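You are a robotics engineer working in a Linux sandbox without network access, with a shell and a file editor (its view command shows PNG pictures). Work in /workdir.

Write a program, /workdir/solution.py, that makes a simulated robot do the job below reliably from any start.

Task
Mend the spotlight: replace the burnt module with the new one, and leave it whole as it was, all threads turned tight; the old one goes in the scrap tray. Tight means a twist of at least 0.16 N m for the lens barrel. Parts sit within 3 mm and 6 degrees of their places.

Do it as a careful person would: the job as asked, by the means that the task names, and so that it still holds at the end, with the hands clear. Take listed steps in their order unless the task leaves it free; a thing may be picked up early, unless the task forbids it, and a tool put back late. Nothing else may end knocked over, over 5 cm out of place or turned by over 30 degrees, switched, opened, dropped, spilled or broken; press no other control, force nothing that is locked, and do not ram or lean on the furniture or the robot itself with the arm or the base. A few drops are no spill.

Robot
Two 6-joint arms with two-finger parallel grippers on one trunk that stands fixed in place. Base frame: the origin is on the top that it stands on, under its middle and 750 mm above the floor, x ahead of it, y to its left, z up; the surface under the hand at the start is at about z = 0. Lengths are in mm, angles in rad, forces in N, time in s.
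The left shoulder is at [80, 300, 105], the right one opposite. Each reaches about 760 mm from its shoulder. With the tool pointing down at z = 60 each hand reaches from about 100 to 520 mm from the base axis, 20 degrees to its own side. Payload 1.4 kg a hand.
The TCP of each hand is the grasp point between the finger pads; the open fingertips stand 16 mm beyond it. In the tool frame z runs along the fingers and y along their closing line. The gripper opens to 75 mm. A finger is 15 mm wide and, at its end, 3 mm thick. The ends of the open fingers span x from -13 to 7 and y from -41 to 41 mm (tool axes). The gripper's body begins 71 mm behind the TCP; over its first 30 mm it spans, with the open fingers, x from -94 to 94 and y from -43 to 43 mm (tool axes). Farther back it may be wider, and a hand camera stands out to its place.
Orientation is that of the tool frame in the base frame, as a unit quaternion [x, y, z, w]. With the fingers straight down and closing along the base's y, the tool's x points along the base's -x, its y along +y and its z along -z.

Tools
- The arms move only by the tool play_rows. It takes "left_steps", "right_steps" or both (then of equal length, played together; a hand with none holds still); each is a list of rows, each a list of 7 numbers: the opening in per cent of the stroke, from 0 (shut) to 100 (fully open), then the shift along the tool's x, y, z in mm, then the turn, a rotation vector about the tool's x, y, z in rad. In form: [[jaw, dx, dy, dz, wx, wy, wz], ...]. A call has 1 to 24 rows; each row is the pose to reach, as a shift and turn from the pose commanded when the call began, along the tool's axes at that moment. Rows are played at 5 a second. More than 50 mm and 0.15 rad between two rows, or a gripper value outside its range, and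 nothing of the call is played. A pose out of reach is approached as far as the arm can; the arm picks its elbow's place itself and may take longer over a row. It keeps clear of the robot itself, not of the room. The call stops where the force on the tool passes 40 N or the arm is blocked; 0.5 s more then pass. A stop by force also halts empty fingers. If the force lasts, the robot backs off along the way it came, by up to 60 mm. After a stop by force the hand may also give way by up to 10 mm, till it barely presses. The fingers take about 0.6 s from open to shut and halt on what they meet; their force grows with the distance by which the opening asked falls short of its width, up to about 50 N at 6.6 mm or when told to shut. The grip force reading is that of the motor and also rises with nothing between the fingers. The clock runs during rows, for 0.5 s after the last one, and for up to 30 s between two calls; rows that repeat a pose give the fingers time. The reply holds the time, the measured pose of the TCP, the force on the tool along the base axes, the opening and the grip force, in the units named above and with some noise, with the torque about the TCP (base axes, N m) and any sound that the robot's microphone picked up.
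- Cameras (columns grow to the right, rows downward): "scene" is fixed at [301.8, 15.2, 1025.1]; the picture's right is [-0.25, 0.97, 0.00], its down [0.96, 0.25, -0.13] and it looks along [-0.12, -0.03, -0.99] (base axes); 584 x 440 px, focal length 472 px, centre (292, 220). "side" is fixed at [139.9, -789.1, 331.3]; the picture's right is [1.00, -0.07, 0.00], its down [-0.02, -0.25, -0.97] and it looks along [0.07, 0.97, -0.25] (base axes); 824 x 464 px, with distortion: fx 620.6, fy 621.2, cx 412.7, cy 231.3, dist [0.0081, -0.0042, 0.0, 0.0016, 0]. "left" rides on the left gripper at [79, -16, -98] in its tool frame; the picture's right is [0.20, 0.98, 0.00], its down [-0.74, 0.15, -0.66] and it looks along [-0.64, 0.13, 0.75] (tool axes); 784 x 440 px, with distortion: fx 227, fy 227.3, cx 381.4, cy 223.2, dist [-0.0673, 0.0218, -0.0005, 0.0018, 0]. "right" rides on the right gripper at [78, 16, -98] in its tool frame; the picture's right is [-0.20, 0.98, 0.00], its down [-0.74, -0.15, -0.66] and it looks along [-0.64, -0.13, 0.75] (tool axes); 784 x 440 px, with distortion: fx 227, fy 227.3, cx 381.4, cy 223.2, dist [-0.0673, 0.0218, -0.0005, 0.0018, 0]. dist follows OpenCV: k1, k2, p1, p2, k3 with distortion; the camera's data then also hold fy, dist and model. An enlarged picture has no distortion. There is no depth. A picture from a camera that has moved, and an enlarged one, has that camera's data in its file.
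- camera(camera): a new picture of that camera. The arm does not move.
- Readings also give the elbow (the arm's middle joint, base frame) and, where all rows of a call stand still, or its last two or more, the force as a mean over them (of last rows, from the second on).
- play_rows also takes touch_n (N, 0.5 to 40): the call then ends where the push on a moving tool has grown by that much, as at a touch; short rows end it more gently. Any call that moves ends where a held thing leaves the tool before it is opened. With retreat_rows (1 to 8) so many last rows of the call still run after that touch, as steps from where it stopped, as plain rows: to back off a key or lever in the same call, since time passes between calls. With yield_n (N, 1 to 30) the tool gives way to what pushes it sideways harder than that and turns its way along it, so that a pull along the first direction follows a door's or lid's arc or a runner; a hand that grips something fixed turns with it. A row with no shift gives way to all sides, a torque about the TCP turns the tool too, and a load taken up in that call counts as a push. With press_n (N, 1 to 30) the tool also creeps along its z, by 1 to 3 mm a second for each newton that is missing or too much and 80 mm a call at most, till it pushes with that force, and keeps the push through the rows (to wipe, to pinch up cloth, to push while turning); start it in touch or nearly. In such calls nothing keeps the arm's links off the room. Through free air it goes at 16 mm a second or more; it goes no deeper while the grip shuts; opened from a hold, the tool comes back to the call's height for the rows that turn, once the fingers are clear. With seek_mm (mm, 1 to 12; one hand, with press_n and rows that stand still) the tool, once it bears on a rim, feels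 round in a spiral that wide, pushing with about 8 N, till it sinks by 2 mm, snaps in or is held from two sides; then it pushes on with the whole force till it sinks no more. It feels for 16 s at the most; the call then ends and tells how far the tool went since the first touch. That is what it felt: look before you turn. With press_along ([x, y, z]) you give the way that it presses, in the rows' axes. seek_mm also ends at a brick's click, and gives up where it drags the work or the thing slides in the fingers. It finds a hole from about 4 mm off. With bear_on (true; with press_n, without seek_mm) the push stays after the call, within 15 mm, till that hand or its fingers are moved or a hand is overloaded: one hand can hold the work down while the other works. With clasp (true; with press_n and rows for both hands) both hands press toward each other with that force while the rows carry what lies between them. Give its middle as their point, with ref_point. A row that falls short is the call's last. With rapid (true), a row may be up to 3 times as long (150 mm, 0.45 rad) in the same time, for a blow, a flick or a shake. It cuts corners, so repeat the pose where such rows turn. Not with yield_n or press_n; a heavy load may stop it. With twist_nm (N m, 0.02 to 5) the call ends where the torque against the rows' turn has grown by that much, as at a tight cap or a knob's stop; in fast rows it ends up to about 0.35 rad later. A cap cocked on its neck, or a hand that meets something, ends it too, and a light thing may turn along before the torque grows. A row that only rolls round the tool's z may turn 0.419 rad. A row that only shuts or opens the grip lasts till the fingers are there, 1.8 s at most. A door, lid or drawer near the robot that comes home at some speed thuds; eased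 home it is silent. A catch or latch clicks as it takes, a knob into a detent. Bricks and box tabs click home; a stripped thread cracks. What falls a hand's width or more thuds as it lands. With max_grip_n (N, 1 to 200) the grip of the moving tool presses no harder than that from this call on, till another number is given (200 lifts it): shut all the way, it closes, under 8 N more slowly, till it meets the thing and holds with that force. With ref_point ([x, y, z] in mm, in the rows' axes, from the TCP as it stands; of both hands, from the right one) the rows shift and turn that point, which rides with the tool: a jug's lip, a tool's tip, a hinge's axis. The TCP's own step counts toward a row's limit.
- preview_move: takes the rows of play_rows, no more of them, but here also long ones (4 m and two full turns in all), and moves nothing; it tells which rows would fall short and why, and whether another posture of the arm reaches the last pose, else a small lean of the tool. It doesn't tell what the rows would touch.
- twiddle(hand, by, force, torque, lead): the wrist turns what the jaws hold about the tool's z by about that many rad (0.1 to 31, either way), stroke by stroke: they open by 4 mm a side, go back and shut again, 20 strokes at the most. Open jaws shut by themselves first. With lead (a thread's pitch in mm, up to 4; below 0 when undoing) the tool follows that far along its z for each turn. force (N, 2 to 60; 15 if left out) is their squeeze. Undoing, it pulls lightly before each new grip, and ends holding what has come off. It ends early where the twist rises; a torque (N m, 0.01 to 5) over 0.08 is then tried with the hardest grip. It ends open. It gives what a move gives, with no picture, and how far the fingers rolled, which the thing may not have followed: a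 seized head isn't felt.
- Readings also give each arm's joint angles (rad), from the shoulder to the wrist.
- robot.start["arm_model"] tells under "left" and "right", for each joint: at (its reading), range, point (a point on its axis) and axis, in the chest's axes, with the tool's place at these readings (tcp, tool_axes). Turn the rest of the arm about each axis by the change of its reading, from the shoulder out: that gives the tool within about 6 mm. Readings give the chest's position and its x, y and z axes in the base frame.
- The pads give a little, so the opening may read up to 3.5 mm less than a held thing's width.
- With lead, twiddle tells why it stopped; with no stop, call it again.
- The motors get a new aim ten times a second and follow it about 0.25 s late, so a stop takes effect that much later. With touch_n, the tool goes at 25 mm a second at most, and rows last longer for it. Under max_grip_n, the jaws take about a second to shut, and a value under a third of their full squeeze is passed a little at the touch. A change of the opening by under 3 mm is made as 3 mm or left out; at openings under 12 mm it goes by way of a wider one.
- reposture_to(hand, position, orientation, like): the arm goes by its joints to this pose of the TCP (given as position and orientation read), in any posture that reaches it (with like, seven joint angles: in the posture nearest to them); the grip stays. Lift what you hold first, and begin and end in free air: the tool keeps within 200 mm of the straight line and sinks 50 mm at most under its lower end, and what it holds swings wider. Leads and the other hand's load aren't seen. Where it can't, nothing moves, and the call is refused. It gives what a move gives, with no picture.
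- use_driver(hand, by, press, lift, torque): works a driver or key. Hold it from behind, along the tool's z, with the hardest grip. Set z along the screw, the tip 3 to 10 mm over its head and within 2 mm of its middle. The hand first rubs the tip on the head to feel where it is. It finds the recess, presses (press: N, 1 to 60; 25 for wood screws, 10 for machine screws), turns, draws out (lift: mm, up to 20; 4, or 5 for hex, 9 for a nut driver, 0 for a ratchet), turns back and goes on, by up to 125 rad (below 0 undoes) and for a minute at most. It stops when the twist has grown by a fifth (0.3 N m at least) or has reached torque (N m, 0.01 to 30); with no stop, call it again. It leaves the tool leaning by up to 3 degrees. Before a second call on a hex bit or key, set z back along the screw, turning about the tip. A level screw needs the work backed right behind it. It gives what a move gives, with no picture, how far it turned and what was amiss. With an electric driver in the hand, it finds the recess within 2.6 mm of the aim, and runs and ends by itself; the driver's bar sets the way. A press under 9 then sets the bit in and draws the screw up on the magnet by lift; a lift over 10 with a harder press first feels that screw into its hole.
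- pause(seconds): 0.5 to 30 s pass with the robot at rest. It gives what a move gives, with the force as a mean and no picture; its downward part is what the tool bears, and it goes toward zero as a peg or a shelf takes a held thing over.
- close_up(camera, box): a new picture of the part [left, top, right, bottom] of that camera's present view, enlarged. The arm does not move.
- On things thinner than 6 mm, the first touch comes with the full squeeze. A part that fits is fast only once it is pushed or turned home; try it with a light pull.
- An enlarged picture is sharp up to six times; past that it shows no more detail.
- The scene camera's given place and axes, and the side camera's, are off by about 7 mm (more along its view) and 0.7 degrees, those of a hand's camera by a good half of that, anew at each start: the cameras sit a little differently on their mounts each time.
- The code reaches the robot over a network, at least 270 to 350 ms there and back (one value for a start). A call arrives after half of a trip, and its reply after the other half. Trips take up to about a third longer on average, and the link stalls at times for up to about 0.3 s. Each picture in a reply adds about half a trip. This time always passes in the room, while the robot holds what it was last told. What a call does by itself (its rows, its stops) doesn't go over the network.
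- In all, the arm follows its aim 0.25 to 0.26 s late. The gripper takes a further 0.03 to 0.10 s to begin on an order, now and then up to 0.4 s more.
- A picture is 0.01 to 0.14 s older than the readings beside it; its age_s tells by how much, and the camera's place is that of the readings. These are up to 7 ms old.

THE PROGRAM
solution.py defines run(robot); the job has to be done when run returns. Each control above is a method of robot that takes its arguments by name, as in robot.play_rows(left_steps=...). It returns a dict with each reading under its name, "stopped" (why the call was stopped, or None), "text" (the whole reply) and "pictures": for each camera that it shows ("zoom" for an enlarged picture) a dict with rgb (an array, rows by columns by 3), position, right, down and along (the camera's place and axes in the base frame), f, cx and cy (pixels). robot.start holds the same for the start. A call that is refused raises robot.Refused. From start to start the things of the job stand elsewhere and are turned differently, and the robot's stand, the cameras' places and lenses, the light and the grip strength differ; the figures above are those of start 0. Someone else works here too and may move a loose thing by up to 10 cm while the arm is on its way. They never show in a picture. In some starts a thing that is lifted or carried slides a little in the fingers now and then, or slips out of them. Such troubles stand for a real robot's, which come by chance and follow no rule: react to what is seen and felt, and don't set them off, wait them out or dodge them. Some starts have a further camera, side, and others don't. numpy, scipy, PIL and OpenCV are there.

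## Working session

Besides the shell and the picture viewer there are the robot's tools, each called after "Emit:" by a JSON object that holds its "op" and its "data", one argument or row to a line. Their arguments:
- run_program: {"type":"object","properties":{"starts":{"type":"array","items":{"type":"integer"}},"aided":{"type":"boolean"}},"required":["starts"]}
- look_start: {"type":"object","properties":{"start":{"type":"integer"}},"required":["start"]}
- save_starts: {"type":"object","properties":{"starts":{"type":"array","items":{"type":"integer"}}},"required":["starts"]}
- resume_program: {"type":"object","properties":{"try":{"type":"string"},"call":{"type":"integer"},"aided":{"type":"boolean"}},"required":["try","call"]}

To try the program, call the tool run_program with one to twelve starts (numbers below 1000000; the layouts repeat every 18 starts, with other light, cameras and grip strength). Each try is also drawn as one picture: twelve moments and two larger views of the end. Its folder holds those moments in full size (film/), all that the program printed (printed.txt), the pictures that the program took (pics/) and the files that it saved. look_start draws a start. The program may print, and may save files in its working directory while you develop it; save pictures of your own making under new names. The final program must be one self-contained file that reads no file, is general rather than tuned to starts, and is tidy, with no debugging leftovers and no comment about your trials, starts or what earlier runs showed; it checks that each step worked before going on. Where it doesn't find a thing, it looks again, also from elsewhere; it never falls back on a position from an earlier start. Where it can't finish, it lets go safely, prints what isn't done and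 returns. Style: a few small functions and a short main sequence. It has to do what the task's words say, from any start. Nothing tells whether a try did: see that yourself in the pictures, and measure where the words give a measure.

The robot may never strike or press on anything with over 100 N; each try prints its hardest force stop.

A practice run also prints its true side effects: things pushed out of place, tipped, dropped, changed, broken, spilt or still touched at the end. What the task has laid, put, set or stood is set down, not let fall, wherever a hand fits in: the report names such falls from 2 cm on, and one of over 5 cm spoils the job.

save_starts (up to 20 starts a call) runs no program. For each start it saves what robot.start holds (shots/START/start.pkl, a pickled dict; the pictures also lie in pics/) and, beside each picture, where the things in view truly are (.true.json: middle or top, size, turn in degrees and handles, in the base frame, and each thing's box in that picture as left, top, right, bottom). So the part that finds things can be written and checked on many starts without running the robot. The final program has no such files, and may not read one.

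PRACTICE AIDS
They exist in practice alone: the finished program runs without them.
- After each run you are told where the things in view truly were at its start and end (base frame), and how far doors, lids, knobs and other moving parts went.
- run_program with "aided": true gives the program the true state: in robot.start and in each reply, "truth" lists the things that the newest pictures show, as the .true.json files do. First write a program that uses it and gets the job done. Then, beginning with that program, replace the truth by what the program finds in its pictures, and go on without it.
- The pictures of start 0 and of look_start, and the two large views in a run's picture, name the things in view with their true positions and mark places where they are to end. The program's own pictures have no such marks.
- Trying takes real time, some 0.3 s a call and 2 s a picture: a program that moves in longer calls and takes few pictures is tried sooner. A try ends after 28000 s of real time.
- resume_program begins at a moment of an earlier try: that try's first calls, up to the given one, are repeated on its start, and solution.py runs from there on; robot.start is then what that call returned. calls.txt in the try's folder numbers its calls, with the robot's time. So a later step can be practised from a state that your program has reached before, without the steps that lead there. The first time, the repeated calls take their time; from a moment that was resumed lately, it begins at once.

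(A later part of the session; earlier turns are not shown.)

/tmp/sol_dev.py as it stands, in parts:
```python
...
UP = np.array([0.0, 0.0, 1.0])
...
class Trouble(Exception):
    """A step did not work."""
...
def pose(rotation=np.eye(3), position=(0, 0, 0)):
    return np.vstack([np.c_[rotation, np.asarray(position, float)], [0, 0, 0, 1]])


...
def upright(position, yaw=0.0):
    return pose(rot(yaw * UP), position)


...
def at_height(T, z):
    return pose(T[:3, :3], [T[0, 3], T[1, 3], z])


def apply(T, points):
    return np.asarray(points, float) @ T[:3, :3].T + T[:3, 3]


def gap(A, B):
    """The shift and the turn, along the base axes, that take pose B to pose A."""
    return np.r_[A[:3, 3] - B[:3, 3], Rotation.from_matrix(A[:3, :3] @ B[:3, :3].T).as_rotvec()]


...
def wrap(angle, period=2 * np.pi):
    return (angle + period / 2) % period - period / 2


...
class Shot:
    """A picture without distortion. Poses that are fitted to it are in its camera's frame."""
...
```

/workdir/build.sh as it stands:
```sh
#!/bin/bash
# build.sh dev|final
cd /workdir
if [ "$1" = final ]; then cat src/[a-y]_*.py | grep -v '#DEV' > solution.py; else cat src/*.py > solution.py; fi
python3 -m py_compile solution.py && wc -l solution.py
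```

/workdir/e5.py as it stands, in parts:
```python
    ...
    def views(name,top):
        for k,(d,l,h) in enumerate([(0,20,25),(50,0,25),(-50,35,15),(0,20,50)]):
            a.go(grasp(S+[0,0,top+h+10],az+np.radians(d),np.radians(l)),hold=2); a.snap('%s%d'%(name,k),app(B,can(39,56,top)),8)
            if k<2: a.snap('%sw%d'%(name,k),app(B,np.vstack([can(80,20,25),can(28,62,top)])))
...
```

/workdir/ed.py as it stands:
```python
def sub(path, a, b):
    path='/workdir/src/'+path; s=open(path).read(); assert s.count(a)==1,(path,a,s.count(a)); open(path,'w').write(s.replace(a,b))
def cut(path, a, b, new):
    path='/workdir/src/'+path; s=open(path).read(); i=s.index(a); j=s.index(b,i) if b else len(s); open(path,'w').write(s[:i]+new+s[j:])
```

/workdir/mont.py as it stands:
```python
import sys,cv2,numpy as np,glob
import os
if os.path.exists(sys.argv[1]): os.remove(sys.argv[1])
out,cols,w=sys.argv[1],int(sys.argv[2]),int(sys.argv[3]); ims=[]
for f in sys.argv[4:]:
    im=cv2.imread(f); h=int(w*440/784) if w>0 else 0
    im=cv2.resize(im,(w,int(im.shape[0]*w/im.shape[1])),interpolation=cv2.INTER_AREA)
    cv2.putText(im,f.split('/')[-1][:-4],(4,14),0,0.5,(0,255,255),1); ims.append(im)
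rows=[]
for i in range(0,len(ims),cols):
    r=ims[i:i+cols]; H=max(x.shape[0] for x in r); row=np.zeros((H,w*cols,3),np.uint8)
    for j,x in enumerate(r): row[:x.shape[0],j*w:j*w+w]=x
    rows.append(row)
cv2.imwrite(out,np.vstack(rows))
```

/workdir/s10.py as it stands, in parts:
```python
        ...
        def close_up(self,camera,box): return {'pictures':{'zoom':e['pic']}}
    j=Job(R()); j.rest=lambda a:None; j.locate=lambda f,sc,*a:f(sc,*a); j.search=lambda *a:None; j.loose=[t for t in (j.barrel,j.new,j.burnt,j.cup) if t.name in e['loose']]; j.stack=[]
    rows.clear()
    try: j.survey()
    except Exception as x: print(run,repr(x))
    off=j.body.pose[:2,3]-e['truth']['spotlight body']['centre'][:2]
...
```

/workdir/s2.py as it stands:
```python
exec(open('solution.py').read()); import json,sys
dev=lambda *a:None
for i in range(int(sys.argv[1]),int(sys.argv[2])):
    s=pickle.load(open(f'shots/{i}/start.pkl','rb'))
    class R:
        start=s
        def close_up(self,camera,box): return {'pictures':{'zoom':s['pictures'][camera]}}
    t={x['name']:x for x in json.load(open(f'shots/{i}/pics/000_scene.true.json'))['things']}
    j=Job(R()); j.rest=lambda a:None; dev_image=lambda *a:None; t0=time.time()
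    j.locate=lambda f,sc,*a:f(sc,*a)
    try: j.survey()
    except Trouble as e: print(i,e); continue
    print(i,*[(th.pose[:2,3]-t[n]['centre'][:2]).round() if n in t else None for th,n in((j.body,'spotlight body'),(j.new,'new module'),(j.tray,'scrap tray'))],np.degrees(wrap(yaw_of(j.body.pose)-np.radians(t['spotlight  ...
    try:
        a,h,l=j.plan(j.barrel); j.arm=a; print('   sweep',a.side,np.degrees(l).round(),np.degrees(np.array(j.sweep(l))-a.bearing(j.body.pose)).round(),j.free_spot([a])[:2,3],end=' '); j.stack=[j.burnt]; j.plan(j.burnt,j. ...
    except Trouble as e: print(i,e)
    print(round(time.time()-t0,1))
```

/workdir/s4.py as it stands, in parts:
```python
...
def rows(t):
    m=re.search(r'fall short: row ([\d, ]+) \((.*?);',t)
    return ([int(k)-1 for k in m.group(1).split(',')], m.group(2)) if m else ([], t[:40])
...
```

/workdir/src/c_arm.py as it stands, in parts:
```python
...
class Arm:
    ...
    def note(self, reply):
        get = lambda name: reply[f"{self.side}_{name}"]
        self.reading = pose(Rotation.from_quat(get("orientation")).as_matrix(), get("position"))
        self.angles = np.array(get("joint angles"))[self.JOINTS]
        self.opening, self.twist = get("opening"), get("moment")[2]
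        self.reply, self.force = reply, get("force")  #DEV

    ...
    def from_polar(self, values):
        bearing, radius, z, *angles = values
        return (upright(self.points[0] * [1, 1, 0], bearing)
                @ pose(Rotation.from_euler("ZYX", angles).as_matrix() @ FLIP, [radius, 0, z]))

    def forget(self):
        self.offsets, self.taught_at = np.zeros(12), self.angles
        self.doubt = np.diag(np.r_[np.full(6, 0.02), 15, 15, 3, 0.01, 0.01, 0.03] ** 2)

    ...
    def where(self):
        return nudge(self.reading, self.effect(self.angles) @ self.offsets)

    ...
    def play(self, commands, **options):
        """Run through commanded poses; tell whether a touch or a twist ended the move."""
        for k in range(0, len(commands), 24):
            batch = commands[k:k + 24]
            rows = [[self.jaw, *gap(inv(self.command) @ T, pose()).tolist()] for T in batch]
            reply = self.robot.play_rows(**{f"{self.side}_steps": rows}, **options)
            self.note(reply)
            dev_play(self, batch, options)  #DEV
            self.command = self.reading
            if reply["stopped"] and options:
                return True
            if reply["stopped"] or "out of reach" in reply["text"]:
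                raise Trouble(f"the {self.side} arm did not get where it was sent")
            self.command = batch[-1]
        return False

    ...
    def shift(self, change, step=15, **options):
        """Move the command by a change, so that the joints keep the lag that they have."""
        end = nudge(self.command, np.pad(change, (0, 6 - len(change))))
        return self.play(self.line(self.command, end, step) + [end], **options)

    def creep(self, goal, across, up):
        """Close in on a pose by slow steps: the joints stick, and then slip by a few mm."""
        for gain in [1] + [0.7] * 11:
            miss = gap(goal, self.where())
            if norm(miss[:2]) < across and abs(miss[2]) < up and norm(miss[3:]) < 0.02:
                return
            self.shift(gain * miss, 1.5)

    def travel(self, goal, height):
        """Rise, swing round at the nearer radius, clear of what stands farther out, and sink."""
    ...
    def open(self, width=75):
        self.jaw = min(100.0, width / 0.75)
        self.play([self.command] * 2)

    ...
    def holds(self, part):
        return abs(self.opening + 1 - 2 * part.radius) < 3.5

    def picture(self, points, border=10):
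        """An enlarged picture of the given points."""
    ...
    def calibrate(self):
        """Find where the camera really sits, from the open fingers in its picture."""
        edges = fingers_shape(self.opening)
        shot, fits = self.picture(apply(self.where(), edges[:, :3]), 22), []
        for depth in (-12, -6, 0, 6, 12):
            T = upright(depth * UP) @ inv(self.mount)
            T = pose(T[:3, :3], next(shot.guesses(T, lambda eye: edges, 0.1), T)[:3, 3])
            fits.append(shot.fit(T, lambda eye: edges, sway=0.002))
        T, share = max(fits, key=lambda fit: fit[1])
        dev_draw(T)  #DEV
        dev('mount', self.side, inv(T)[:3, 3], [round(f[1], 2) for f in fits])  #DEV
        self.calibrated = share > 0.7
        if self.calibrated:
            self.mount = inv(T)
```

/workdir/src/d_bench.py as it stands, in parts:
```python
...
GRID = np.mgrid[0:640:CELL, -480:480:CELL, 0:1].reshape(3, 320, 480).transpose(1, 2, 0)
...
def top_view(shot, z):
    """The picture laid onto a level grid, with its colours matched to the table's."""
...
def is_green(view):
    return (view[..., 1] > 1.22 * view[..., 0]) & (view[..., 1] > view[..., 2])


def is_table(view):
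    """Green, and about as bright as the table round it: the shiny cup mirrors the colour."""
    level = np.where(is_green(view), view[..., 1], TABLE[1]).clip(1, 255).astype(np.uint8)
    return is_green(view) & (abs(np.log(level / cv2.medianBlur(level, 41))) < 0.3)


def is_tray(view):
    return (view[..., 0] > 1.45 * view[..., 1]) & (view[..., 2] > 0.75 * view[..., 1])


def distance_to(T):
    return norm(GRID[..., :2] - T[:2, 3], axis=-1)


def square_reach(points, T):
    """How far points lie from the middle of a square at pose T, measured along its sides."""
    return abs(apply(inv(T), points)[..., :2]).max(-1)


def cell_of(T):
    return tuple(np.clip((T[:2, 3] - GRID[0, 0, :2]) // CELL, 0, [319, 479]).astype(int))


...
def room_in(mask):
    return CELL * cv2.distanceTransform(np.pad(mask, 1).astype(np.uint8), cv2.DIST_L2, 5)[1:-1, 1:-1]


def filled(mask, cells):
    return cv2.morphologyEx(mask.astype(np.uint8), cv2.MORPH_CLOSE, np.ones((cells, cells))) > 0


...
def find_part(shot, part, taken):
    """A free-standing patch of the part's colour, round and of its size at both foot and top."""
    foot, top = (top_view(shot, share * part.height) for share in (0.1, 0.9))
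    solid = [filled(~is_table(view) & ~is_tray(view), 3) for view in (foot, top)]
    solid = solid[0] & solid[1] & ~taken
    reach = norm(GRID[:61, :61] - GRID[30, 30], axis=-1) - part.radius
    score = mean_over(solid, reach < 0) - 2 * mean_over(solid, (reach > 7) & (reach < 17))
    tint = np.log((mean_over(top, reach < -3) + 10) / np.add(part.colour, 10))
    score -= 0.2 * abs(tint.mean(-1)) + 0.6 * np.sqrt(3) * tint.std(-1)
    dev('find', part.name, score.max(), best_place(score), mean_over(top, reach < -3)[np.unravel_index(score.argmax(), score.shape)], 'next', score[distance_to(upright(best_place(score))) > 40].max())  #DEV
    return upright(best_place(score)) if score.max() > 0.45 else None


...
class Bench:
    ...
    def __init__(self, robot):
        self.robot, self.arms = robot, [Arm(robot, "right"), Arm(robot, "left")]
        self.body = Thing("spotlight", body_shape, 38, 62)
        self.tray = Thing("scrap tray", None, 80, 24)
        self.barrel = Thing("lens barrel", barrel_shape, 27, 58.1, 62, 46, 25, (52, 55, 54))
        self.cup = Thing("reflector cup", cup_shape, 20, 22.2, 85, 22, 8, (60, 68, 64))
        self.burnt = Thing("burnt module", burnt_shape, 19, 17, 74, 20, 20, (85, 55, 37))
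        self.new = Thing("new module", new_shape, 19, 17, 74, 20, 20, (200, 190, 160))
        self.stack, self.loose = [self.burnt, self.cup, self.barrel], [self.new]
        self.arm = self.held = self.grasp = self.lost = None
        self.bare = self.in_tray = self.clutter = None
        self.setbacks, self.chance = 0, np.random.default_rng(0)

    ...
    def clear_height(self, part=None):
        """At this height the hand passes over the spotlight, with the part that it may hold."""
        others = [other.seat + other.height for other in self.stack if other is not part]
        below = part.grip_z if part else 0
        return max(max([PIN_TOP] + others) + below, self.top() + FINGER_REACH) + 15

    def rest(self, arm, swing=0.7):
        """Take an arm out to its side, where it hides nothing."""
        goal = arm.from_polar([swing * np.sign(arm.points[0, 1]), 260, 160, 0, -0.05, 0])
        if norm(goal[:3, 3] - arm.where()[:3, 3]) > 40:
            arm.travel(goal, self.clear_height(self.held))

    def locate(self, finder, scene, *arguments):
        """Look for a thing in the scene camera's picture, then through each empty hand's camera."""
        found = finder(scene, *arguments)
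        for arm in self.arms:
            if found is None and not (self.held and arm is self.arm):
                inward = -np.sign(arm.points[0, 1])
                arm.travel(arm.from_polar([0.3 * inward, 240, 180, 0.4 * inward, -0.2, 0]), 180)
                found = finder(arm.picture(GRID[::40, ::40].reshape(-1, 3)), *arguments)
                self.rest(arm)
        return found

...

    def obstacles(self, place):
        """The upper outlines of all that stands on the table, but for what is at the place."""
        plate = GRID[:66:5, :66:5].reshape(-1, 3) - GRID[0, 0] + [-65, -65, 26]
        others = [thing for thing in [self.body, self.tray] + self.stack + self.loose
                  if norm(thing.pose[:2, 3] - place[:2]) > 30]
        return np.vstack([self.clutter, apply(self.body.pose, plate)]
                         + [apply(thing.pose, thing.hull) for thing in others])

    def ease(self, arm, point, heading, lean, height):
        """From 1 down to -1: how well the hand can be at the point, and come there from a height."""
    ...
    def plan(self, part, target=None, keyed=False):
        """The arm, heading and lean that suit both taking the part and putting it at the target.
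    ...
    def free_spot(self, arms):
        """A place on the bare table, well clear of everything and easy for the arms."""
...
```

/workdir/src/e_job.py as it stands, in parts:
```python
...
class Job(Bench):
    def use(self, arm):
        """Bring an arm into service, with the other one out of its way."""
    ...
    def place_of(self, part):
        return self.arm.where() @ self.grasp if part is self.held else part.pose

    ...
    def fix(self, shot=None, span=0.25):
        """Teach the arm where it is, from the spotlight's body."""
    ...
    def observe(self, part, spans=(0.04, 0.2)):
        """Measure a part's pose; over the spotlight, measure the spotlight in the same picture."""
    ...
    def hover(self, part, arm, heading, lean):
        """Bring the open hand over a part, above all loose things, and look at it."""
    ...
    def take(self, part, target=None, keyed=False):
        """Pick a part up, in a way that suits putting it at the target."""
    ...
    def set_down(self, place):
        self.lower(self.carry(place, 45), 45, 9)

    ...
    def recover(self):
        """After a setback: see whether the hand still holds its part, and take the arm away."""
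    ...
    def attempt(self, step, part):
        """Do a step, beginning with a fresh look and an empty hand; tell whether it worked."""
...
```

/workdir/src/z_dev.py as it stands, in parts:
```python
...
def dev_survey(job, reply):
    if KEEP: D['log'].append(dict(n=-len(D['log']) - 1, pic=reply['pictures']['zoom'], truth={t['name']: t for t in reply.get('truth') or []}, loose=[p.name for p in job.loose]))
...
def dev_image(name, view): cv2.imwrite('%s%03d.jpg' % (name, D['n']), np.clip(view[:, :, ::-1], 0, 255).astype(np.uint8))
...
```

```bash
cd /workdir && python3 mont.py v/a.png 2 800 v/sur43.png v/sur44.png v/sur59.png v/sur19.png; grep -nE "find |STEP|TROUBLE" runs/023_start3/printed.txt | cut -c1-170 | sed -n 1,70p
```

```text
1:[0 0s] STEP take_off lens barrel
4:[0 8s] find body 0.8092233 [ 202. -160.]
5:[0 8s] find tray 56.0 [204.43 226.43   0.  ]
6:[0 8s] find new module 0.9780415 [220. 106.   0.] [215.14 206.46 175.  ] next 0.5137516
107:[24 189s] STEP take_off reflector cup
109:[24 194s] find body 0.8038835 [ 202. -160.]
110:[24 194s] find tray 56.0 [204.22 226.56   0.  ]
111:[24 194s] find new module 0.97579783 [220. 106.   0.] [209.15 203.63 172.21] next 0.4839161
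112:[24 194s] find lens barrel 0.9781735 [ 334. -226.    0.] [58.08 61.8  60.35] next 0.4164918
140:[33 230s] STEP scrap burnt module
143:[33 238s] find body 0.8160194 [ 202. -160.]
144:[33 238s] find tray 56.0 [204.33 226.45   0.  ]
145:[33 238s] find new module 0.9742181 [220. 106.   0.] [209.9  204.33 173.29] next 0.5219614
146:[33 238s] find lens barrel 0.9732827 [ 334. -226.    0.] [58.47 62.25 60.82] next 0.4240774
147:[33 238s] find reflector cup 0.77090836 [252. 478.   0.] [32.92 37.17 36.58] next 0.7651716
173:[41 275s] find tray 57.181396 [193.31 237.14   0.  ]
182:[43 287s] TROUBLE the left arm did not get where it was sent
185:[43 294s] find body 0.8092233 [ 202. -160.]
186:[43 294s] find tray 56.0 [204.33 226.33   0.  ]
187:[43 294s] find new module 0.9759419 [218. 106.   0.] [209.37 203.44 172.45] next 0.523832
188:[43 294s] find lens barrel 0.9759912 [ 334. -226.    0.] [58.17 61.87 60.72] next 0.23565806
189:[43 294s] find reflector cup 0.7632957 [266. -16.   0.] [53.1  65.43 59.55] next 0.30089322
203:[47 319s] find body 0.80776703 [ 202. -160.]
204:[47 319s] find tray 56.0 [204.28 226.5    0.  ]
205:[47 319s] find new module 0.9747998 [220. 106.   0.] [208.95 203.72 172.47] next 0.7057516
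206:[47 319s] find lens barrel 0.97719383 [ 334. -226.    0.] [58.15 61.96 60.69] next 0.45238966
207:[47 319s] find burnt module 0.8517898 [178.  20.   0.] [77.19 64.26 46.63] next 0.5002233
208:[47 319s] find reflector cup 0.78009325 [250. 478.   0.] [32.99 37.17 36.29] next 0.73928773
227:[53 355s] find tray 58.0 [201.26 224.44   0.  ]
239:[57 368s] STEP put_on new module
242:[57 376s] find body 0.8111651 [ 202. -160.]
243:[57 376s] find tray 56.0 [204.2 227.    0. ]
244:[57 376s] find new module 0.9719074 [218. 106.   0.] [210.02 203.99 173.04] next 0.5390489
245:[57 376s] find lens barrel 0.9759827 [ 334. -226.    0.] [58.22 61.93 60.41] next 0.46835554
246:[57 376s] find burnt module 0.73572195 [206. 220.   0.] [82.38 61.05 44.1 ] next 0.5425562
247:[57 376s] find reflector cup 0.82053226 [248. 478.   0.] [35.58 39.56 39.01] next 0.7716688
295:[71 440s] STEP put_on reflector cup
298:[71 449s] find body 0.80291265 [ 202. -160.]
299:[71 449s] find tray 56.0 [204.53 226.43   0.  ]
300:[71 449s] find lens barrel 0.97799975 [ 334. -226.    0.] [58.03 61.77 60.23] next 0.23976134
301:[71 449s] find burnt module 0.72356206 [206. 220.   0.] [81.2  60.44 43.45] next 0.5061968
302:[71 449s] find reflector cup 0.7413045 [266. -16.   0.] [52.85 65.47 59.25] next 0.34031928
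318:[76 477s] TROUBLE the left arm did not get where it was sent
323:[76 488s] find body 0.8048544 [ 202. -160.]
324:[76 488s] find tray 56.0 [204.14 227.17   0.  ]
325:[76 488s] find lens barrel 0.97523564 [ 334. -226.    0.] [58.26 61.84 60.51] next 0.24624911
326:[76 488s] find burnt module 0.71704257 [206. 222.   0.] [84.32 61.62 44.32] next 0.5037758
327:[76 488s] find reflector cup 0.7460745 [256. -18.   0.] [52.65 64.74 59.4 ] next 0.29353645
333:[77 498s] TROUBLE the reflector cup is not where it should be
338:[77 510s] find body 0.80825245 [ 202. -160.]
339:[77 510s] find tray 56.0 [204.58 226.41   0.  ]
340:[77 510s] find lens barrel 0.97441113 [ 334. -226.    0.] [57.88 61.71 60.32] next 0.44313118
341:[77 510s] find burnt module 0.7398549 [206. 222.   0.] [84.35 61.79 44.43] next 0.5192025
342:[77 510s] find reflector cup 0.8107439 [316. -76.   0.] [56.64 67.92 62.36] next 0.79318666
402:[89 586s] STEP screw_on lens barrel
405:[89 594s] find body 0.80048543 [ 202. -160.]
406:[89 594s] find tray 56.0 [204.53 226.43   0.  ]
407:[89 594s] find lens barrel 0.9740991 [ 334. -226.    0.] [57.16 61.44 60.11] next 0.24557781
408:[89 594s] find burnt module 0.7505873 [208. 220.   0.] [83.13 60.79 43.58] next 0.15702958
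536:[116 828s] STEP scrap burnt module
539:[116 836s] find body 0.8053398 [ 200. -158.]
540:[116 836s] find tray 56.0 [204.58 226.41   0.  ]
541:[116 836s] find burnt module 0.70482886 [206. 220.   0.] [81.22 60.6  44.06] next 0.17889357
```

View /workdir/v/a.png

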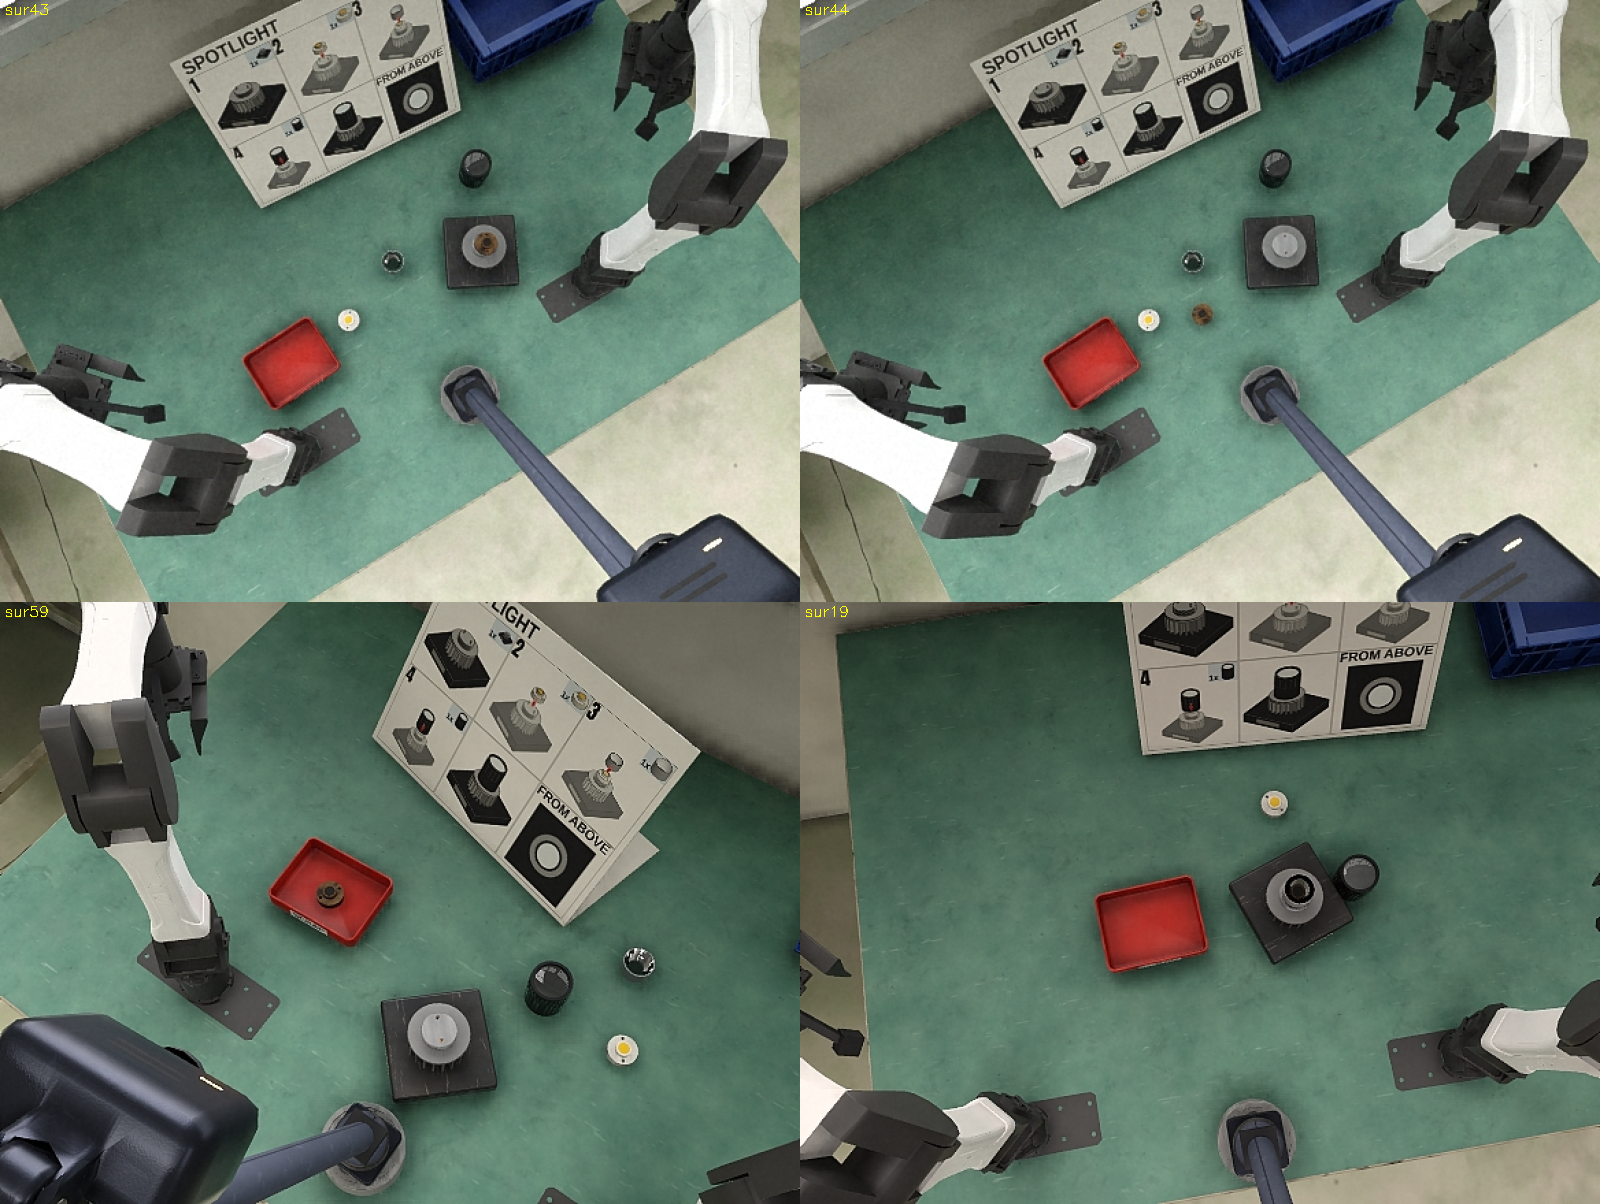

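```bash
cd /workdir && sed -n 173,184p runs/023_start3/printed.txt | cut -c1-520; echo; sed -n 312,337p runs/023_start3/printed.txt | cut -c1-330; echo; grep -n -B6 -A8 "TROUBLE the fingers" runs/023_start7/printed.txt | cut -c1-260
```

```text
[41 275s] find tray 57.181396 [193.31 237.14   0.  ]
[41 278s]    play l 5  p [191.7 236.5  65.2] lag [ 0.5 -0.2  0.9] [ 0.1 -0.5  0.2] F [-0.5, -0.4, -0.2] Mz 0.0 open 37.3
[42 278s] see burnt module 1.00 [9.  3.3 2.3] [  2.7 -10.7  23.4]  TRUE [211.0, 243.0] yaw 119.0 tilt 10 z 43.0
[42 278s]    miss [-7.7 -2.9 -0.6] [ -2.3   9.9 -23.4]
[42 281s]    play l 6  p [184.9 238.7  62.1] lag [ 0.9 -2.   5.5] [-0.3  0.2 -0.4] F [-1.3, 0.2, -0.1] Mz 0.01 open 37.3
[42 282s]    play l 4  p [186.9 237.8  64.6] lag [ 0.5 -1.8  5.7] [-0.2 -0.3 -0.5] F [-0.3, 1.0, 0.2] Mz 0.03 open 37.3
[43 282s] see burnt module 0.93 [-0.  0.  0.] [-0. -0. -0.]  TRUE [204.0, 241.0] yaw 96.0 tilt 1 z 45.0
[43 282s]    miss [ 0.4 -0.2  1.5] [ 0.2 -0.8 -0.4]
[43 287s]    play l 24 {'touch_n': 5} p [187.6 237.6  27.6] lag [ -1.2  -1.2 -28.8] [-0.   0.2 -0.3] F [0.7, -0.2, -0.3] Mz 0.0 open 37.3 left hand out of reach, approached as far as the arm can: row 16 (row 16: the arm would meet the robot's body; short by 5.0 mm and 0.0 rad)
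[43 287s] TROUBLE the left arm did not get where it was sent
Setback: the left arm did not get where it was sent
[43 294s]    play l 24  p [257.7 465.8 156.4] lag [1.2 1.8 3.1] [-0.7 -0.3  0.2] F [-0.2, -1.3, -0.3] Mz 0.03 open 37.2

[74 468s]    play l 4  p [262.9  -9.2  19.5] lag [ 1.5  5.  -3.1] [ 1.1 -0.2  0.4] F [0.6, -0.2, 0.3] Mz 0.01 open 62.0
[74 472s]    play l 2 {'max_grip_n': 8} p [263.4  -8.8  17.4] lag [ 0.9  4.6 -1. ] [ 1.3 -0.1  0.3] F [-0.6, 0.3, 1.0] Mz 0.0 open 39.6
[75 472s] see reflector cup 1.00 [ 0.2  0.4 -0.1] [-0.  -0.1 -0. ]  TRUE [271.0, -6.0] yaw -33.0 tilt 0 z 0.0
[75 474s]    play l 4  p [262.4  -9.   35.2] lag [ 0.9  0.2 11.2] [-0.5 -0.4  0.2] F [0.3, 0.2, -1.4] Mz 0.0 open 39.6
[76 474s] see reflector cup 0.99 [-0.   0.1  0.1] [-0.1 -0.  -0. ]  TRUE [270.0, -5.0] yaw -33.0 tilt 1 z 17.0
[76 477s]    play l 14  p [231.1 -27.5 119.7] lag [ -33.  -129.5    3.8] [ -0.7  -0.8 -10.1] F [0.6, -1.0, 0.7] Mz -0.04 open 20.5 stopped in row 6 (left hand): the held thing left the tool; the commanded pose is now the measured one
[76 477s] TROUBLE the left arm did not get where it was sent
Setback: the left arm did not get where it was sent
[76 481s]    play l 2  p [231.6 -27.2 119.7] lag [-0.5 -0.4  0. ] [ 0.  -0.  -0.2] F [-0.3, 0.1, 0.3] Mz -0.03 open 16.0
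[76 486s]    play l 24  p [257.6 466.2 139.9] lag [1.3 1.6 1.2] [-0.1  0.6  0.6] F [-0.2, -0.8, -0.9] Mz 0.04 open 16.0
[76 488s]    play l 3  p [258.5 466.2 159.2] lag [0.4 1.6 0.2] [-0.2  0.6  0.6] F [-1.2, -1.2, -0.4] Mz -0.04 open 16.0
[76 488s] find body 0.8048544 [ 202. -160.]
[76 488s] find tray 56.0 [204.14 227.17   0.  ]
[76 488s] find lens barrel 0.97523564 [ 334. -226.    0.] [58.26 61.84 60.51] next 0.24624911
[76 488s] find burnt module 0.71704257 [206. 222.   0.] [84.32 61.62 44.32] next 0.5037758
[76 488s] find reflector cup 0.7460745 [256. -18.   0.] [52.65 64.74 59.4 ] next 0.29353645
[76 488s] plan reflector cup [(0.72, 'left', -58, 20), (0.66, 'left', -43, 20), (0.64, 'left', -88, 20)]
[76 491s]    play l 2  p [272.5 473.4 164.5] lag [0.4 1.3 0.1] [0.1 0.3 0.4] F [-0.1, 0.1, -0.8] Mz -0.04 open 61.5
[76 497s]    play l 24  p [253.8 -13.6 124.9] lag [ 0.9 -2.3 -1.4] [ 0.8 -0.1  0.1] F [-0.3, 2.5, -1.0] Mz -0.01 open 61.5
[76 498s]    play l 3  p [254.5 -16.1  93.8] lag [ 0.2  0.2 -6.2] [ 0.8 -0.   0.1] F [0.6, 0.5, 0.7] Mz 0.01 open 61.5
[77 498s] see reflector cup 0.07 [-29.  -40.4  18.9] [-12.7   4.   -9. ]  TRUE [320.0, -69.0] yaw -44.0 tilt 0 z 0.0
[77 498s] TROUBLE the reflector cup is not where it should be
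Setback: the reflector cup is not where it should be
[77 503s]    play l 2  p [254.9 -15.7  92.7] lag [-0.2 -0.2 -5.1] [ 0.8 -0.1  0.1] F [0.4, -0.1, 0.4] Mz -0.03 open 74.5
[77 509s]    play l 24  p [257.2 468.1 140.7] lag [ 1.7 -0.5  1.1] [-0.4 -0.2  0.5] F [-1.3, -1.0, -0.7] Mz -0.04 open 74.5
[77 510s]    play l 3  p [256.8 467.6 158.4] lag [ 2.1 -0.   1.6] [-0.4 -0.1  0.3] F [-0.7, -0.6, -0.3] Mz -0.01 open 74.5

150-[35 231s] see burnt module 0.99 [-0.2  0.   0.1] [ 0.   0.1 -0. ] at [ 0.1 -0.4 73.9] [  0.2  -0.  -90. ] TRUE [364.0, -111.0] yaw -63.0 tilt 0 z 74.0
151-[35 234s]    play r 7  p [ 368.4 -128.6   98. ] lag [-0.7  1.  -6.3] [0.2 0.7 0.4] F [0.0, 0.3, 0.1] Mz 0.01 open 59.6
152-[36 234s] fix 0.97 [-0.5  0.2  0. ] [-0.  -0.2  0.1]
153-[36 234s] see burnt module 0.99 [ 0. -0. -0.] [ 0.  -0.1 -0. ] at [ 0.2 -0.4 73.9] [  0.3  -0.1 -90. ] TRUE [364.0, -111.0] yaw -63.0 tilt 0 z 74.0
154-[36 236s]    play r 4  p [ 368.1 -128.3   92.7] lag [-0.8  1.7 -5. ] [0.6 0.7 0.4] F [0.1, -0.2, 0.0] Mz -0.04 open 59.6
155-[36 238s]    play r 2 {'max_grip_n': 20} p [ 367.6 -127.2   90.8] lag [-0.2  0.6 -3.1] [0.2 0.6 0.1] F [-0.6, -1.4, 3.2] Mz 0.06 open 43.0
156:[36 238s] TROUBLE the fingers did not close on the burnt module
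157-Setback: the fingers did not close on the burnt module
158-[36 241s]    play r 2  p [ 367.4 -127.3   92.9] lag [-0.1  0.7 -5.2] [0.1 0.8 0.1] F [-0.1, 0.9, 0.0] Mz 0.03 open 53.2
159-[36 247s]    play r 22  p [ 258.5 -469.2  164.7] lag [ 0.6  1.6 -4.7] [1.1 0.4 0.4] F [-1.8, 0.8, -1.4] Mz -0.01 open 53.2
160-[36 247s] find body 0.7734375 [ 370. -126.]
161-[36 247s] find tray 56.0 [313.87 121.48   0.  ]
162-[36 247s] find new module 0.97225946 [ 248. -266.    0.] [187.25 182.63 155.66] next 0.5438765
163-[36 247s] find lens barrel 0.9643997 [ 412. -270.    0.] [43.12 46.36 44.91] next 0.38261947
164-[36 247s] find reflector cup 0.8116927 [210. -94.   0.] [56.83 68.79 63.78] next 0.13512762
```

```bash
cd /workdir && cat > e6.py <<'EOF'
from ed import *
# calibration
sub('c_arm.py','for depth in (-12, -6, 0, 6, 12):','for depth in range(-15, 16, 5):')
sub('c_arm.py','sway=0.002','sway=0.007')
# play
cut('c_arm.py','            if reply["stopped"] and options:','            self.command = batch[-1]','''            if "left the tool" in str(reply["stopped"]):
                raise Trouble(f"the part slipped from the {self.side} hand")
            if reply["stopped"] or "out of reach" in reply["text"]:
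                if options:
                    return True
                raise Trouble(f"the {self.side} arm did not get where it was sent")
''')
sub('c_arm.py','tell whether a touch or a twist ended the move.','with options for it, tell whether the move ended early.')
# finder
sub('d_bench.py','''def is_tray(view):
    return (view[..., 0] > 1.45 * view[..., 1]) & (view[..., 2] > 0.75 * view[..., 1])''','''def is_tray(view, redness=1.45):
    return (view[..., 0] > redness * view[..., 1]) & (view[..., 2] > 0.75 * view[..., 1])''')
sub('d_bench.py','~is_table(view) & ~is_tray(view), 3)','~is_table(view) & ~is_tray(view, 1.8), 3)')
sub('d_bench.py','score -= 0.2 * abs(tint.mean(-1)) + 0.6 * np.sqrt(3) * tint.std(-1)','''score -= 0.2 * abs(tint.mean(-1)) + 2 * tint.std(-1)
    if part.pose is not None:
        score -= np.clip(distance_to(part.pose) - 120, 0, 200) / 1000''')
sub('d_bench.py','(52, 55, 54)','(61, 64, 63)')
sub('d_bench.py','(60, 68, 64)','(57, 68, 63)')
sub('d_bench.py','74, 20, 20, (85, 55, 37)','74, 21, 20, (77, 57, 40)')
sub('d_bench.py','74, 20, 20, (200, 190, 160)','74, 21, 20, (192, 187, 155)')
cut('d_bench.py','    def locate(self','    def obstacles(','''    def views(self, scene):
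        """The scene camera's picture and, should that not do, one from each empty hand."""
        yield scene
        for arm in self.arms:
            if not (self.held and arm is self.arm):
                inward = -np.sign(arm.points[0, 1])
                self.rest()
                arm.travel(arm.from_polar([0.3 * inward, 240, 180, 0.4 * inward, -0.2, 0]), 180)
                shot = arm.picture(GRID[::40, ::40].reshape(-1, 3))
                self.rest()
                yield shot

    def locate(self, thing, finder, *arguments):
        for shot in self.views(self.scene):
            found = finder(shot, *arguments)
            if found is not None:
                return found
        raise Trouble(f"the {thing.name} is not in sight")

    def survey(self):
        """Find all the things anew, and map where the table is free."""
        self.rest()
        box = [0, 0, *self.robot.start["pictures"]["scene"]["rgb"].shape[1::-1]]
        reply = self.robot.close_up(camera="scene", box=box)
        self.scene = Shot(reply["pictures"]["zoom"])
        dev_survey(self, reply)  #DEV
        body, old = self.locate(self.body, find_body), self.body.pose
        if old is None or norm(gap(body, old)[:2]) > 6 or abs(wrap(gap(body, old)[5], np.pi / 2)) > 0.1:
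            self.body.pose = body
        self.tray.pose = self.locate(self.tray, find_tray)
        self.taken, eye = square_reach(GRID, body) < 74, self.scene.pose[:3, 3]
        for arm in self.arms:
            sight = apply(arm.where(), arm.mount[:3, 3]) - eye
            self.taken |= distance_to(upright(eye - sight * eye[2] / sight[2])) < 45
        for part in sorted(self.loose, key=lambda part: part is self.cup):
            part.pose = self.locate(part, find_part, part, self.taken)
            self.taken |= distance_to(part.pose) < part.radius + 0.3 * part.height + 4
        for part in self.stack:
            part.pose = at_height(self.body.pose, part.seat)
        self.map_table()

    def map_table(self):
        view = top_view(self.scene, 15)
        dev_image('survey', view)  #DEV
        self.bare = is_table(view)
        self.in_tray = filled(is_tray(view), 25) & (distance_to(self.tray.pose) < 110)
        self.tray.hull = GRID[::4, ::4][self.in_tray[::4, ::4]] + 28 * UP - self.tray.pose[:3, 3]
        other = ~is_green(view) & ~self.taken & (room_in(~self.in_tray) > 8)
        for arm in self.arms:
            other &= distance_to(upright(arm.points[0])) > 110
        self.clutter = GRID[::4, ::4][(room_in(other) > 4)[::4, ::4]] + 300 * UP

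''')
EOF
grep -n "rest(" src/*.py
```

```text
src/d_bench.py:140:    def rest(self, arm, swing=0.7):
src/d_bench.py:154:                self.rest(arm)
src/d_bench.py:160:            self.rest(arm)
src/e_job.py:7:            self.rest(self.arm)
src/e_job.py:11:                self.rest(arm, swing)
src/e_job.py:279:            self.rest(arm)
```

```bash
cd /workdir && cp -r src old/src_023 && python3 - <<'EOF'
s=open('e6.py').read()
s=s[:s.index("cut('d_bench.py','    def locate(self'")]
s+='''
cut('d_bench.py','    def locate(self','    def ease(',"""    def sightings(self, finder, *arguments):
        \\"\\"\\"Where a thing shows in the scene camera's picture, and then in one from each empty hand.\\"\\"\\"
        yield finder(self.scene, *arguments)
        for arm, other in (self.arms, self.arms[::-1]):
            if not (self.held and arm is self.arm):
                self.rest(other)
                inward = -np.sign(arm.points[0, 1])
                arm.travel(arm.from_polar([0.3 * inward, 240, 180, 0.4 * inward, -0.2, 0]), 180)
                shot = arm.picture(GRID[::40, ::40].reshape(-1, 3))
                self.rest(arm)
                yield finder(shot, *arguments)

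    def locate(self, thing, finder, *arguments):
        for place in self.sightings(finder, *arguments):
            if place is not None:
                return place
        raise Trouble(f"the {thing.name} is not in sight")

    def survey(self):
        \\"\\"\\"Find all the things anew.\\"\\"\\"
        for arm in self.arms:
            self.rest(arm)
        box = [0, 0, *self.robot.start["pictures"]["scene"]["rgb"].shape[1::-1]]
        reply = self.robot.close_up(camera="scene", box=box)
        self.scene = Shot(reply["pictures"]["zoom"])
        dev_survey(self, reply)  #DEV
        body, old = self.locate(self.body, find_body), self.body.pose
        if old is None or norm(gap(body, old)[:2]) > 6 or abs(wrap(gap(body, old)[5], np.pi / 2)) > 0.1:
            self.body.pose = body
        self.tray.pose = self.locate(self.tray, find_tray)
        self.taken, eye = square_reach(GRID, body) < 74, self.scene.pose[:3, 3]
        for arm in self.arms:
            sight = apply(arm.where(), arm.mount[:3, 3]) - eye
            self.taken |= distance_to(upright(eye - sight * eye[2] / sight[2])) < 45
        for part in sorted(self.loose, key=lambda part: part is self.cup):
            part.pose = self.locate(part, find_part, part, self.taken)
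            self.taken |= distance_to(part.pose) < part.radius + 0.3 * part.height + 4
        for part in self.stack:
            part.pose = at_height(self.body.pose, part.seat)
        self.map_table()

    def map_table(self):
        \\"\\"\\"Note where the table is bare, where the tray is, and where unknown things stand.\\"\\"\\"
        view = top_view(self.scene, 15)
        dev_image('survey', view)  #DEV
        self.bare = is_table(view)
        self.in_tray = filled(is_tray(view), 25) & (distance_to(self.tray.pose) < 110)
        wall = self.in_tray & (room_in(self.in_tray) < 5)
        self.tray.hull = GRID[wall][::5] + 28 * UP - self.tray.pose[:3, 3]
        other = ~is_green(view) & ~self.taken & (room_in(~self.in_tray) > 8)
        for arm in self.arms:
            other &= distance_to(upright(arm.points[0])) > 110
        self.clutter = GRID[::4, ::4][(room_in(other) > 4)[::4, ::4]] + 300 * UP

    def on_body(self, place):
        return norm(place[:2, 3] - self.body.pose[:2, 3]) < 30

    def obstacles(self, place):
        \\"\\"\\"The upper outlines of all that stands on the table, but for what is at the place.\\"\\"\\"
        plate = GRID[:66:5, :66:5].reshape(-1, 3) - GRID[0, 0] + [-65, -65, 26]
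        others = [thing for thing in [self.body, self.tray] + self.stack + self.loose
                  if norm(thing.pose[:2, 3] - place[:2]) > 30]
        clutter = self.clutter[norm(self.clutter[:, :2] - place[:2], axis=1) > 55]
        return np.vstack([clutter, apply(self.body.pose, plate)]
                         + [apply(thing.pose, thing.hull) for thing in others])

""")
sub('d_bench.py','self.bare = self.in_tray = self.clutter = None','self.scene = self.taken = self.bare = self.in_tray = self.clutter = None')
sub('d_bench.py','self.arm = self.held = self.grasp = self.lost = None','self.arm = self.held = self.grasp = self.lost_at = None')
sub('d_bench.py','"""A part is in the stack on the spotlight, lies loose, or is held by the arm in use."""','"""A part is in the stack on the spotlight, lies loose, or is held by the arm in use. One that\\n    has slipped counts as the top of the stack until it is found."""')
sub('e_job.py',"""        on_body = norm(self.place_of(part)[:2, 3] - self.body.pose[:2, 3]) < 30
""","""        on_body = self.on_body(self.place_of(part))
        if part is self.held and not arm.holds(part):
            raise Trouble(f"the {part.name} is no longer in the fingers")
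""")
sub('e_job.py',"""        if part in self.stack:
            self.fix()
        self.observe(part, (0.2,))""","""        if self.on_body(part.pose):
            self.fix()
        self.observe(part, (0.2,))""")
sub('e_job.py',"""        arm.creep(goal(part.grip_z), 1.5, 1.3)
""","""        arm.creep(goal(part.grip_z), 1.5, 1.3)
        arm.shift(gap(arm.reading, arm.command) / 2)    # unstrained joints stay put as the fingers shut
""")
sub('e_job.py',"""        z = self.clear_height(part) if part in self.stack else part.grip_z + 25
""","""        z = self.clear_height(part) if part in self.stack else part.pose[2, 3] + part.grip_z + 25
""")
sub('e_job.py',"""self.held, self.grasp, self.lost = part, inv(arm.where()) @ part.pose, None""","""self.held, self.grasp = part, inv(arm.where()) @ part.pose""")
cut('e_job.py','    def recover(self):','    def attempt(',"""    def recover(self):
        \\"\\"\\"After a setback: see whether the hand still holds its part, and take the arm away.\\"\\"\\"
        arm, part = self.arm, self.held
        if arm:
            arm.note(self.robot.pause(seconds=1))
            if part and not arm.holds(part):
                self.held, self.lost_at = None, self.place_of(part)[:3, 3]
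                self.stack.append(part)
            if not self.held:
                arm.open(arm.opening + 16)
            self.rest(arm)
            arm.forget()

    def landings(self, part):
        \\"\\"\\"The places where a part may have come down.\\"\\"\\"
        below = upright(self.lost_at * [1, 1, 0])
        part.pose = below
        sightings = self.sightings(find_part, part, self.taken)
        yield next(sightings)
        yield at_height(self.body.pose, part.seat)
        yield at_height(below, 26 * (square_reach(below[:3, 3], self.body.pose) < 65))
        yield from sightings

    def seek(self, part):
        \\"\\"\\"Find the part that has slipped; pick it up if it lies on the spotlight or against it.\\"\\"\\"
        for place in self.landings(part):
            if place is not None:
                part.pose = place
                with suppress(Trouble):
                    if not (part is self.burnt and self.in_tray[cell_of(place)]):
                        self.hover(part, *self.plan(part))
                    break
        else:
            raise Trouble(f"the {part.name} is not to be found upright")
        self.lost_at = None
        if not self.on_body(part.pose):
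            self.loose.append(self.stack.pop())
            if square_reach(part.pose[:3, 3], self.body.pose) < 80 + part.radius:
                self.take(part)

""")
sub('e_job.py',"""                if self.held:
                    self.set_down(self.free_spot(self.arms))
                    self.survey()
""","""                if self.held or self.lost_at is not None:
                    if not self.held:
                        self.seek(self.stack[-1])
                    if self.held:
                        self.set_down(self.free_spot(self.arms))
                    self.survey()
""")
'''
open('e6.py','w').write(s)
EOF
python3 e6.py && ./build.sh dev && sed -i 's/j.locate=lambda f,sc,\*a:f(sc,\*a); j.search=lambda \*a:None;/j.sightings=lambda f,*a:[f(j.scene,*a)];/' s10.py && sed -i 's/j.locate=lambda f,sc,\*a:f(sc,\*a)/j.sightings=lambda f,*a:[f(j.scene,*a)]; dev_survey=lambda *a:None/' s2.py && python3 s10.py; grep -n "stopped\|left the tool" runs/023_start3/calls.txt | head -3
```

```text
1162 solution.py
023_start13 Trouble('the reflector cup is not in sight')
023_start13 reflector cup off 193 score 0.18 [85.0, 107.0]
023_start3 reflector cup off 492 score 0.76 [0.0, 22.0]
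new module 46 own [0.75 0.75 0.93 0.93 0.93] next [0.61 0.62 0.64 0.67] colour [172.07 166.83 134.51] [191.57 186.99 154.92] [215.14 206.46 175.  ]
lens barrel 55 own [0.73 0.73 0.9  0.9  0.91] next [0.39 0.39 0.39 0.39] colour [42.36 45.84 44.21] [60.88 64.46 62.85] [78.86 79.72 79.28]
reflector cup 32 own [0.75 0.75 0.76 0.77 0.78] next [0.34 0.35 0.35 0.74] colour [45.07 55.05 50.36] [57.09 68.23 63.3 ] [77.51 84.41 81.77]
burnt module 40 own [0.69 0.69 0.8  0.8  0.81] next [0.45 0.45 0.45 0.47] colour [71.29 53.21 35.99] [76.16 56.98 39.91] [83.13 64.26 46.63]
```

```bash
cd /workdir && python3 - <<'EOF'
from ed import *
sub('c_arm.py','"left the tool" in str(reply["stopped"])','"left the tool" in reply["text"]')
EOF
./build.sh dev && python3 - <<'EOF'
s=open('/workdir/s10.py').read()
s=s.replace("    rows.clear()\n","    rows.clear()\n    for a in j.arms: a.reading=a.from_polar([0.7*np.sign(a.points[0,1]),260,160,0,-0.05,0])\n")
open('/workdir/s10.py','w').write(s)
EOF
python3 s10.py; python3 s2.py 0 18 | cut -c1-150
```

```text
1162 solution.py
023_start13 Trouble('the reflector cup is not in sight')
023_start13 reflector cup off 193 score 0.18 [85.0, 107.0]
new module 46 own [0.75 0.75 0.93 0.93 0.93] next [0.61 0.62 0.64 0.67] colour [172.07 166.83 134.51] [191.57 186.99 154.92] [215.14 206.46 175.  ]
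lens barrel 55 own [0.73 0.73 0.9  0.9  0.91] next [0.39 0.39 0.39 0.39] colour [42.36 45.84 44.21] [60.88 64.46 62.85] [78.86 79.72 79.28]
reflector cup 33 own [0.75 0.75 0.75 0.76 0.77] next [0.31 0.32 0.35 0.35] colour [45.07 55.05 50.36] [56.94 67.84 62.96] [77.51 84.41 81.77]
burnt module 40 own [0.69 0.69 0.8  0.8  0.81] next [0.45 0.45 0.45 0.47] colour [71.29 53.21 35.99] [76.16 56.98 39.91] [83.13 64.26 46.63]
0 [-9. -1.] [-8. -3.] [-7.  1.] -2.0 0.5    sweep left 20.0 [-55.  55.] [358. 126.] 1.8
1 [ -1. -12.] [ -2. -13.] [  2. -15.] -1.0 0.5    sweep right 20.0 [-55.  55.] [ 276. -148.] 1.7
2 [-5. -2.] [-5. -1.] [-3. -5.] 0.0 0.5    sweep right 20.0 [-55.  55.] [186. -78.] 1.6
3 [-5. -8.] [ -1. -10.] [ -1. -13.] 0.0 0.5    sweep right 20.0 [-70.  40.] [ 336. -232.] 1.8
4 [  2. -23.] [  2. -20.] [ -2. -23.] 2.0 0.5    sweep right 20.0 [-55.  55.] [220. -64.] 1.8
5 [11. -4.] [ 6. -3.] [ 9. -7.] -1.0 0.5    sweep right 20.0 [-37.  55.] [304. -84.] 1.6
6 [10.  3.] [10.  7.] [6. 0.] -3.0 0.5    sweep right 20.0 [-55.  55.] [ 316. -302.] 1.6
7 [  6. -15.] [  7. -11.] [  9. -20.] -3.0 0.5    sweep right 20.0 [-55.  55.] [202. -92.] 1.7
8 [ 11. -14.] [ 11. -14.] [ 10. -10.] 0.0 0.6    sweep right 20.0 [-55.  55.] [180.  58.] 1.7
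9 [-1.  2.] [-1. -1.] [ 1. -0.] 1.0 0.6    sweep right 20.0 [-55.  55.] [172.  72.] 1.8
10 [ 7. -3.] [ 5. -1.] [ 4. -7.] 2.0 0.5    sweep right 20.0 [-55.  55.] [232.  22.] 1.6
11 [ 6. -7.] [ 5. -9.] [  7. -11.] 0.0 0.5    sweep left 20.0 [-55.  55.] [384.  24.] 1.5
12 [0. 8.] [0. 9.] [-1. -6.] -1.0 0.5    sweep left 20.0 [-55.  55.] [394. 202.] 1.4
13 [19. -2.] [19. -2.] [17.  1.] 2.0 0.5    sweep right 20.0 [-55.  55.] [ 352. -260.] 1.5
14 [-5. 17.] [-4. 17.] [-5. 17.] 1.0 0.5    sweep left 20.0 [-55.  55.] [364.  68.] 1.8
15 [-10.  -4.] [-9. -4.] [-8. -8.] -1.0 0.5    sweep right 20.0 [-55.  55.] [250. -28.] 1.7
16 [9. 4.] [4. 5.] [11.  2.] 1.0 0.5    sweep left 20.0 [-55.  55.] [230. -50.] 1.6
17 [ -2. -13.] [ -3. -13.] [ -2. -17.] -2.0 0.5    sweep left 20.0 [-55.  55.] [184. -58.] 1.8
```

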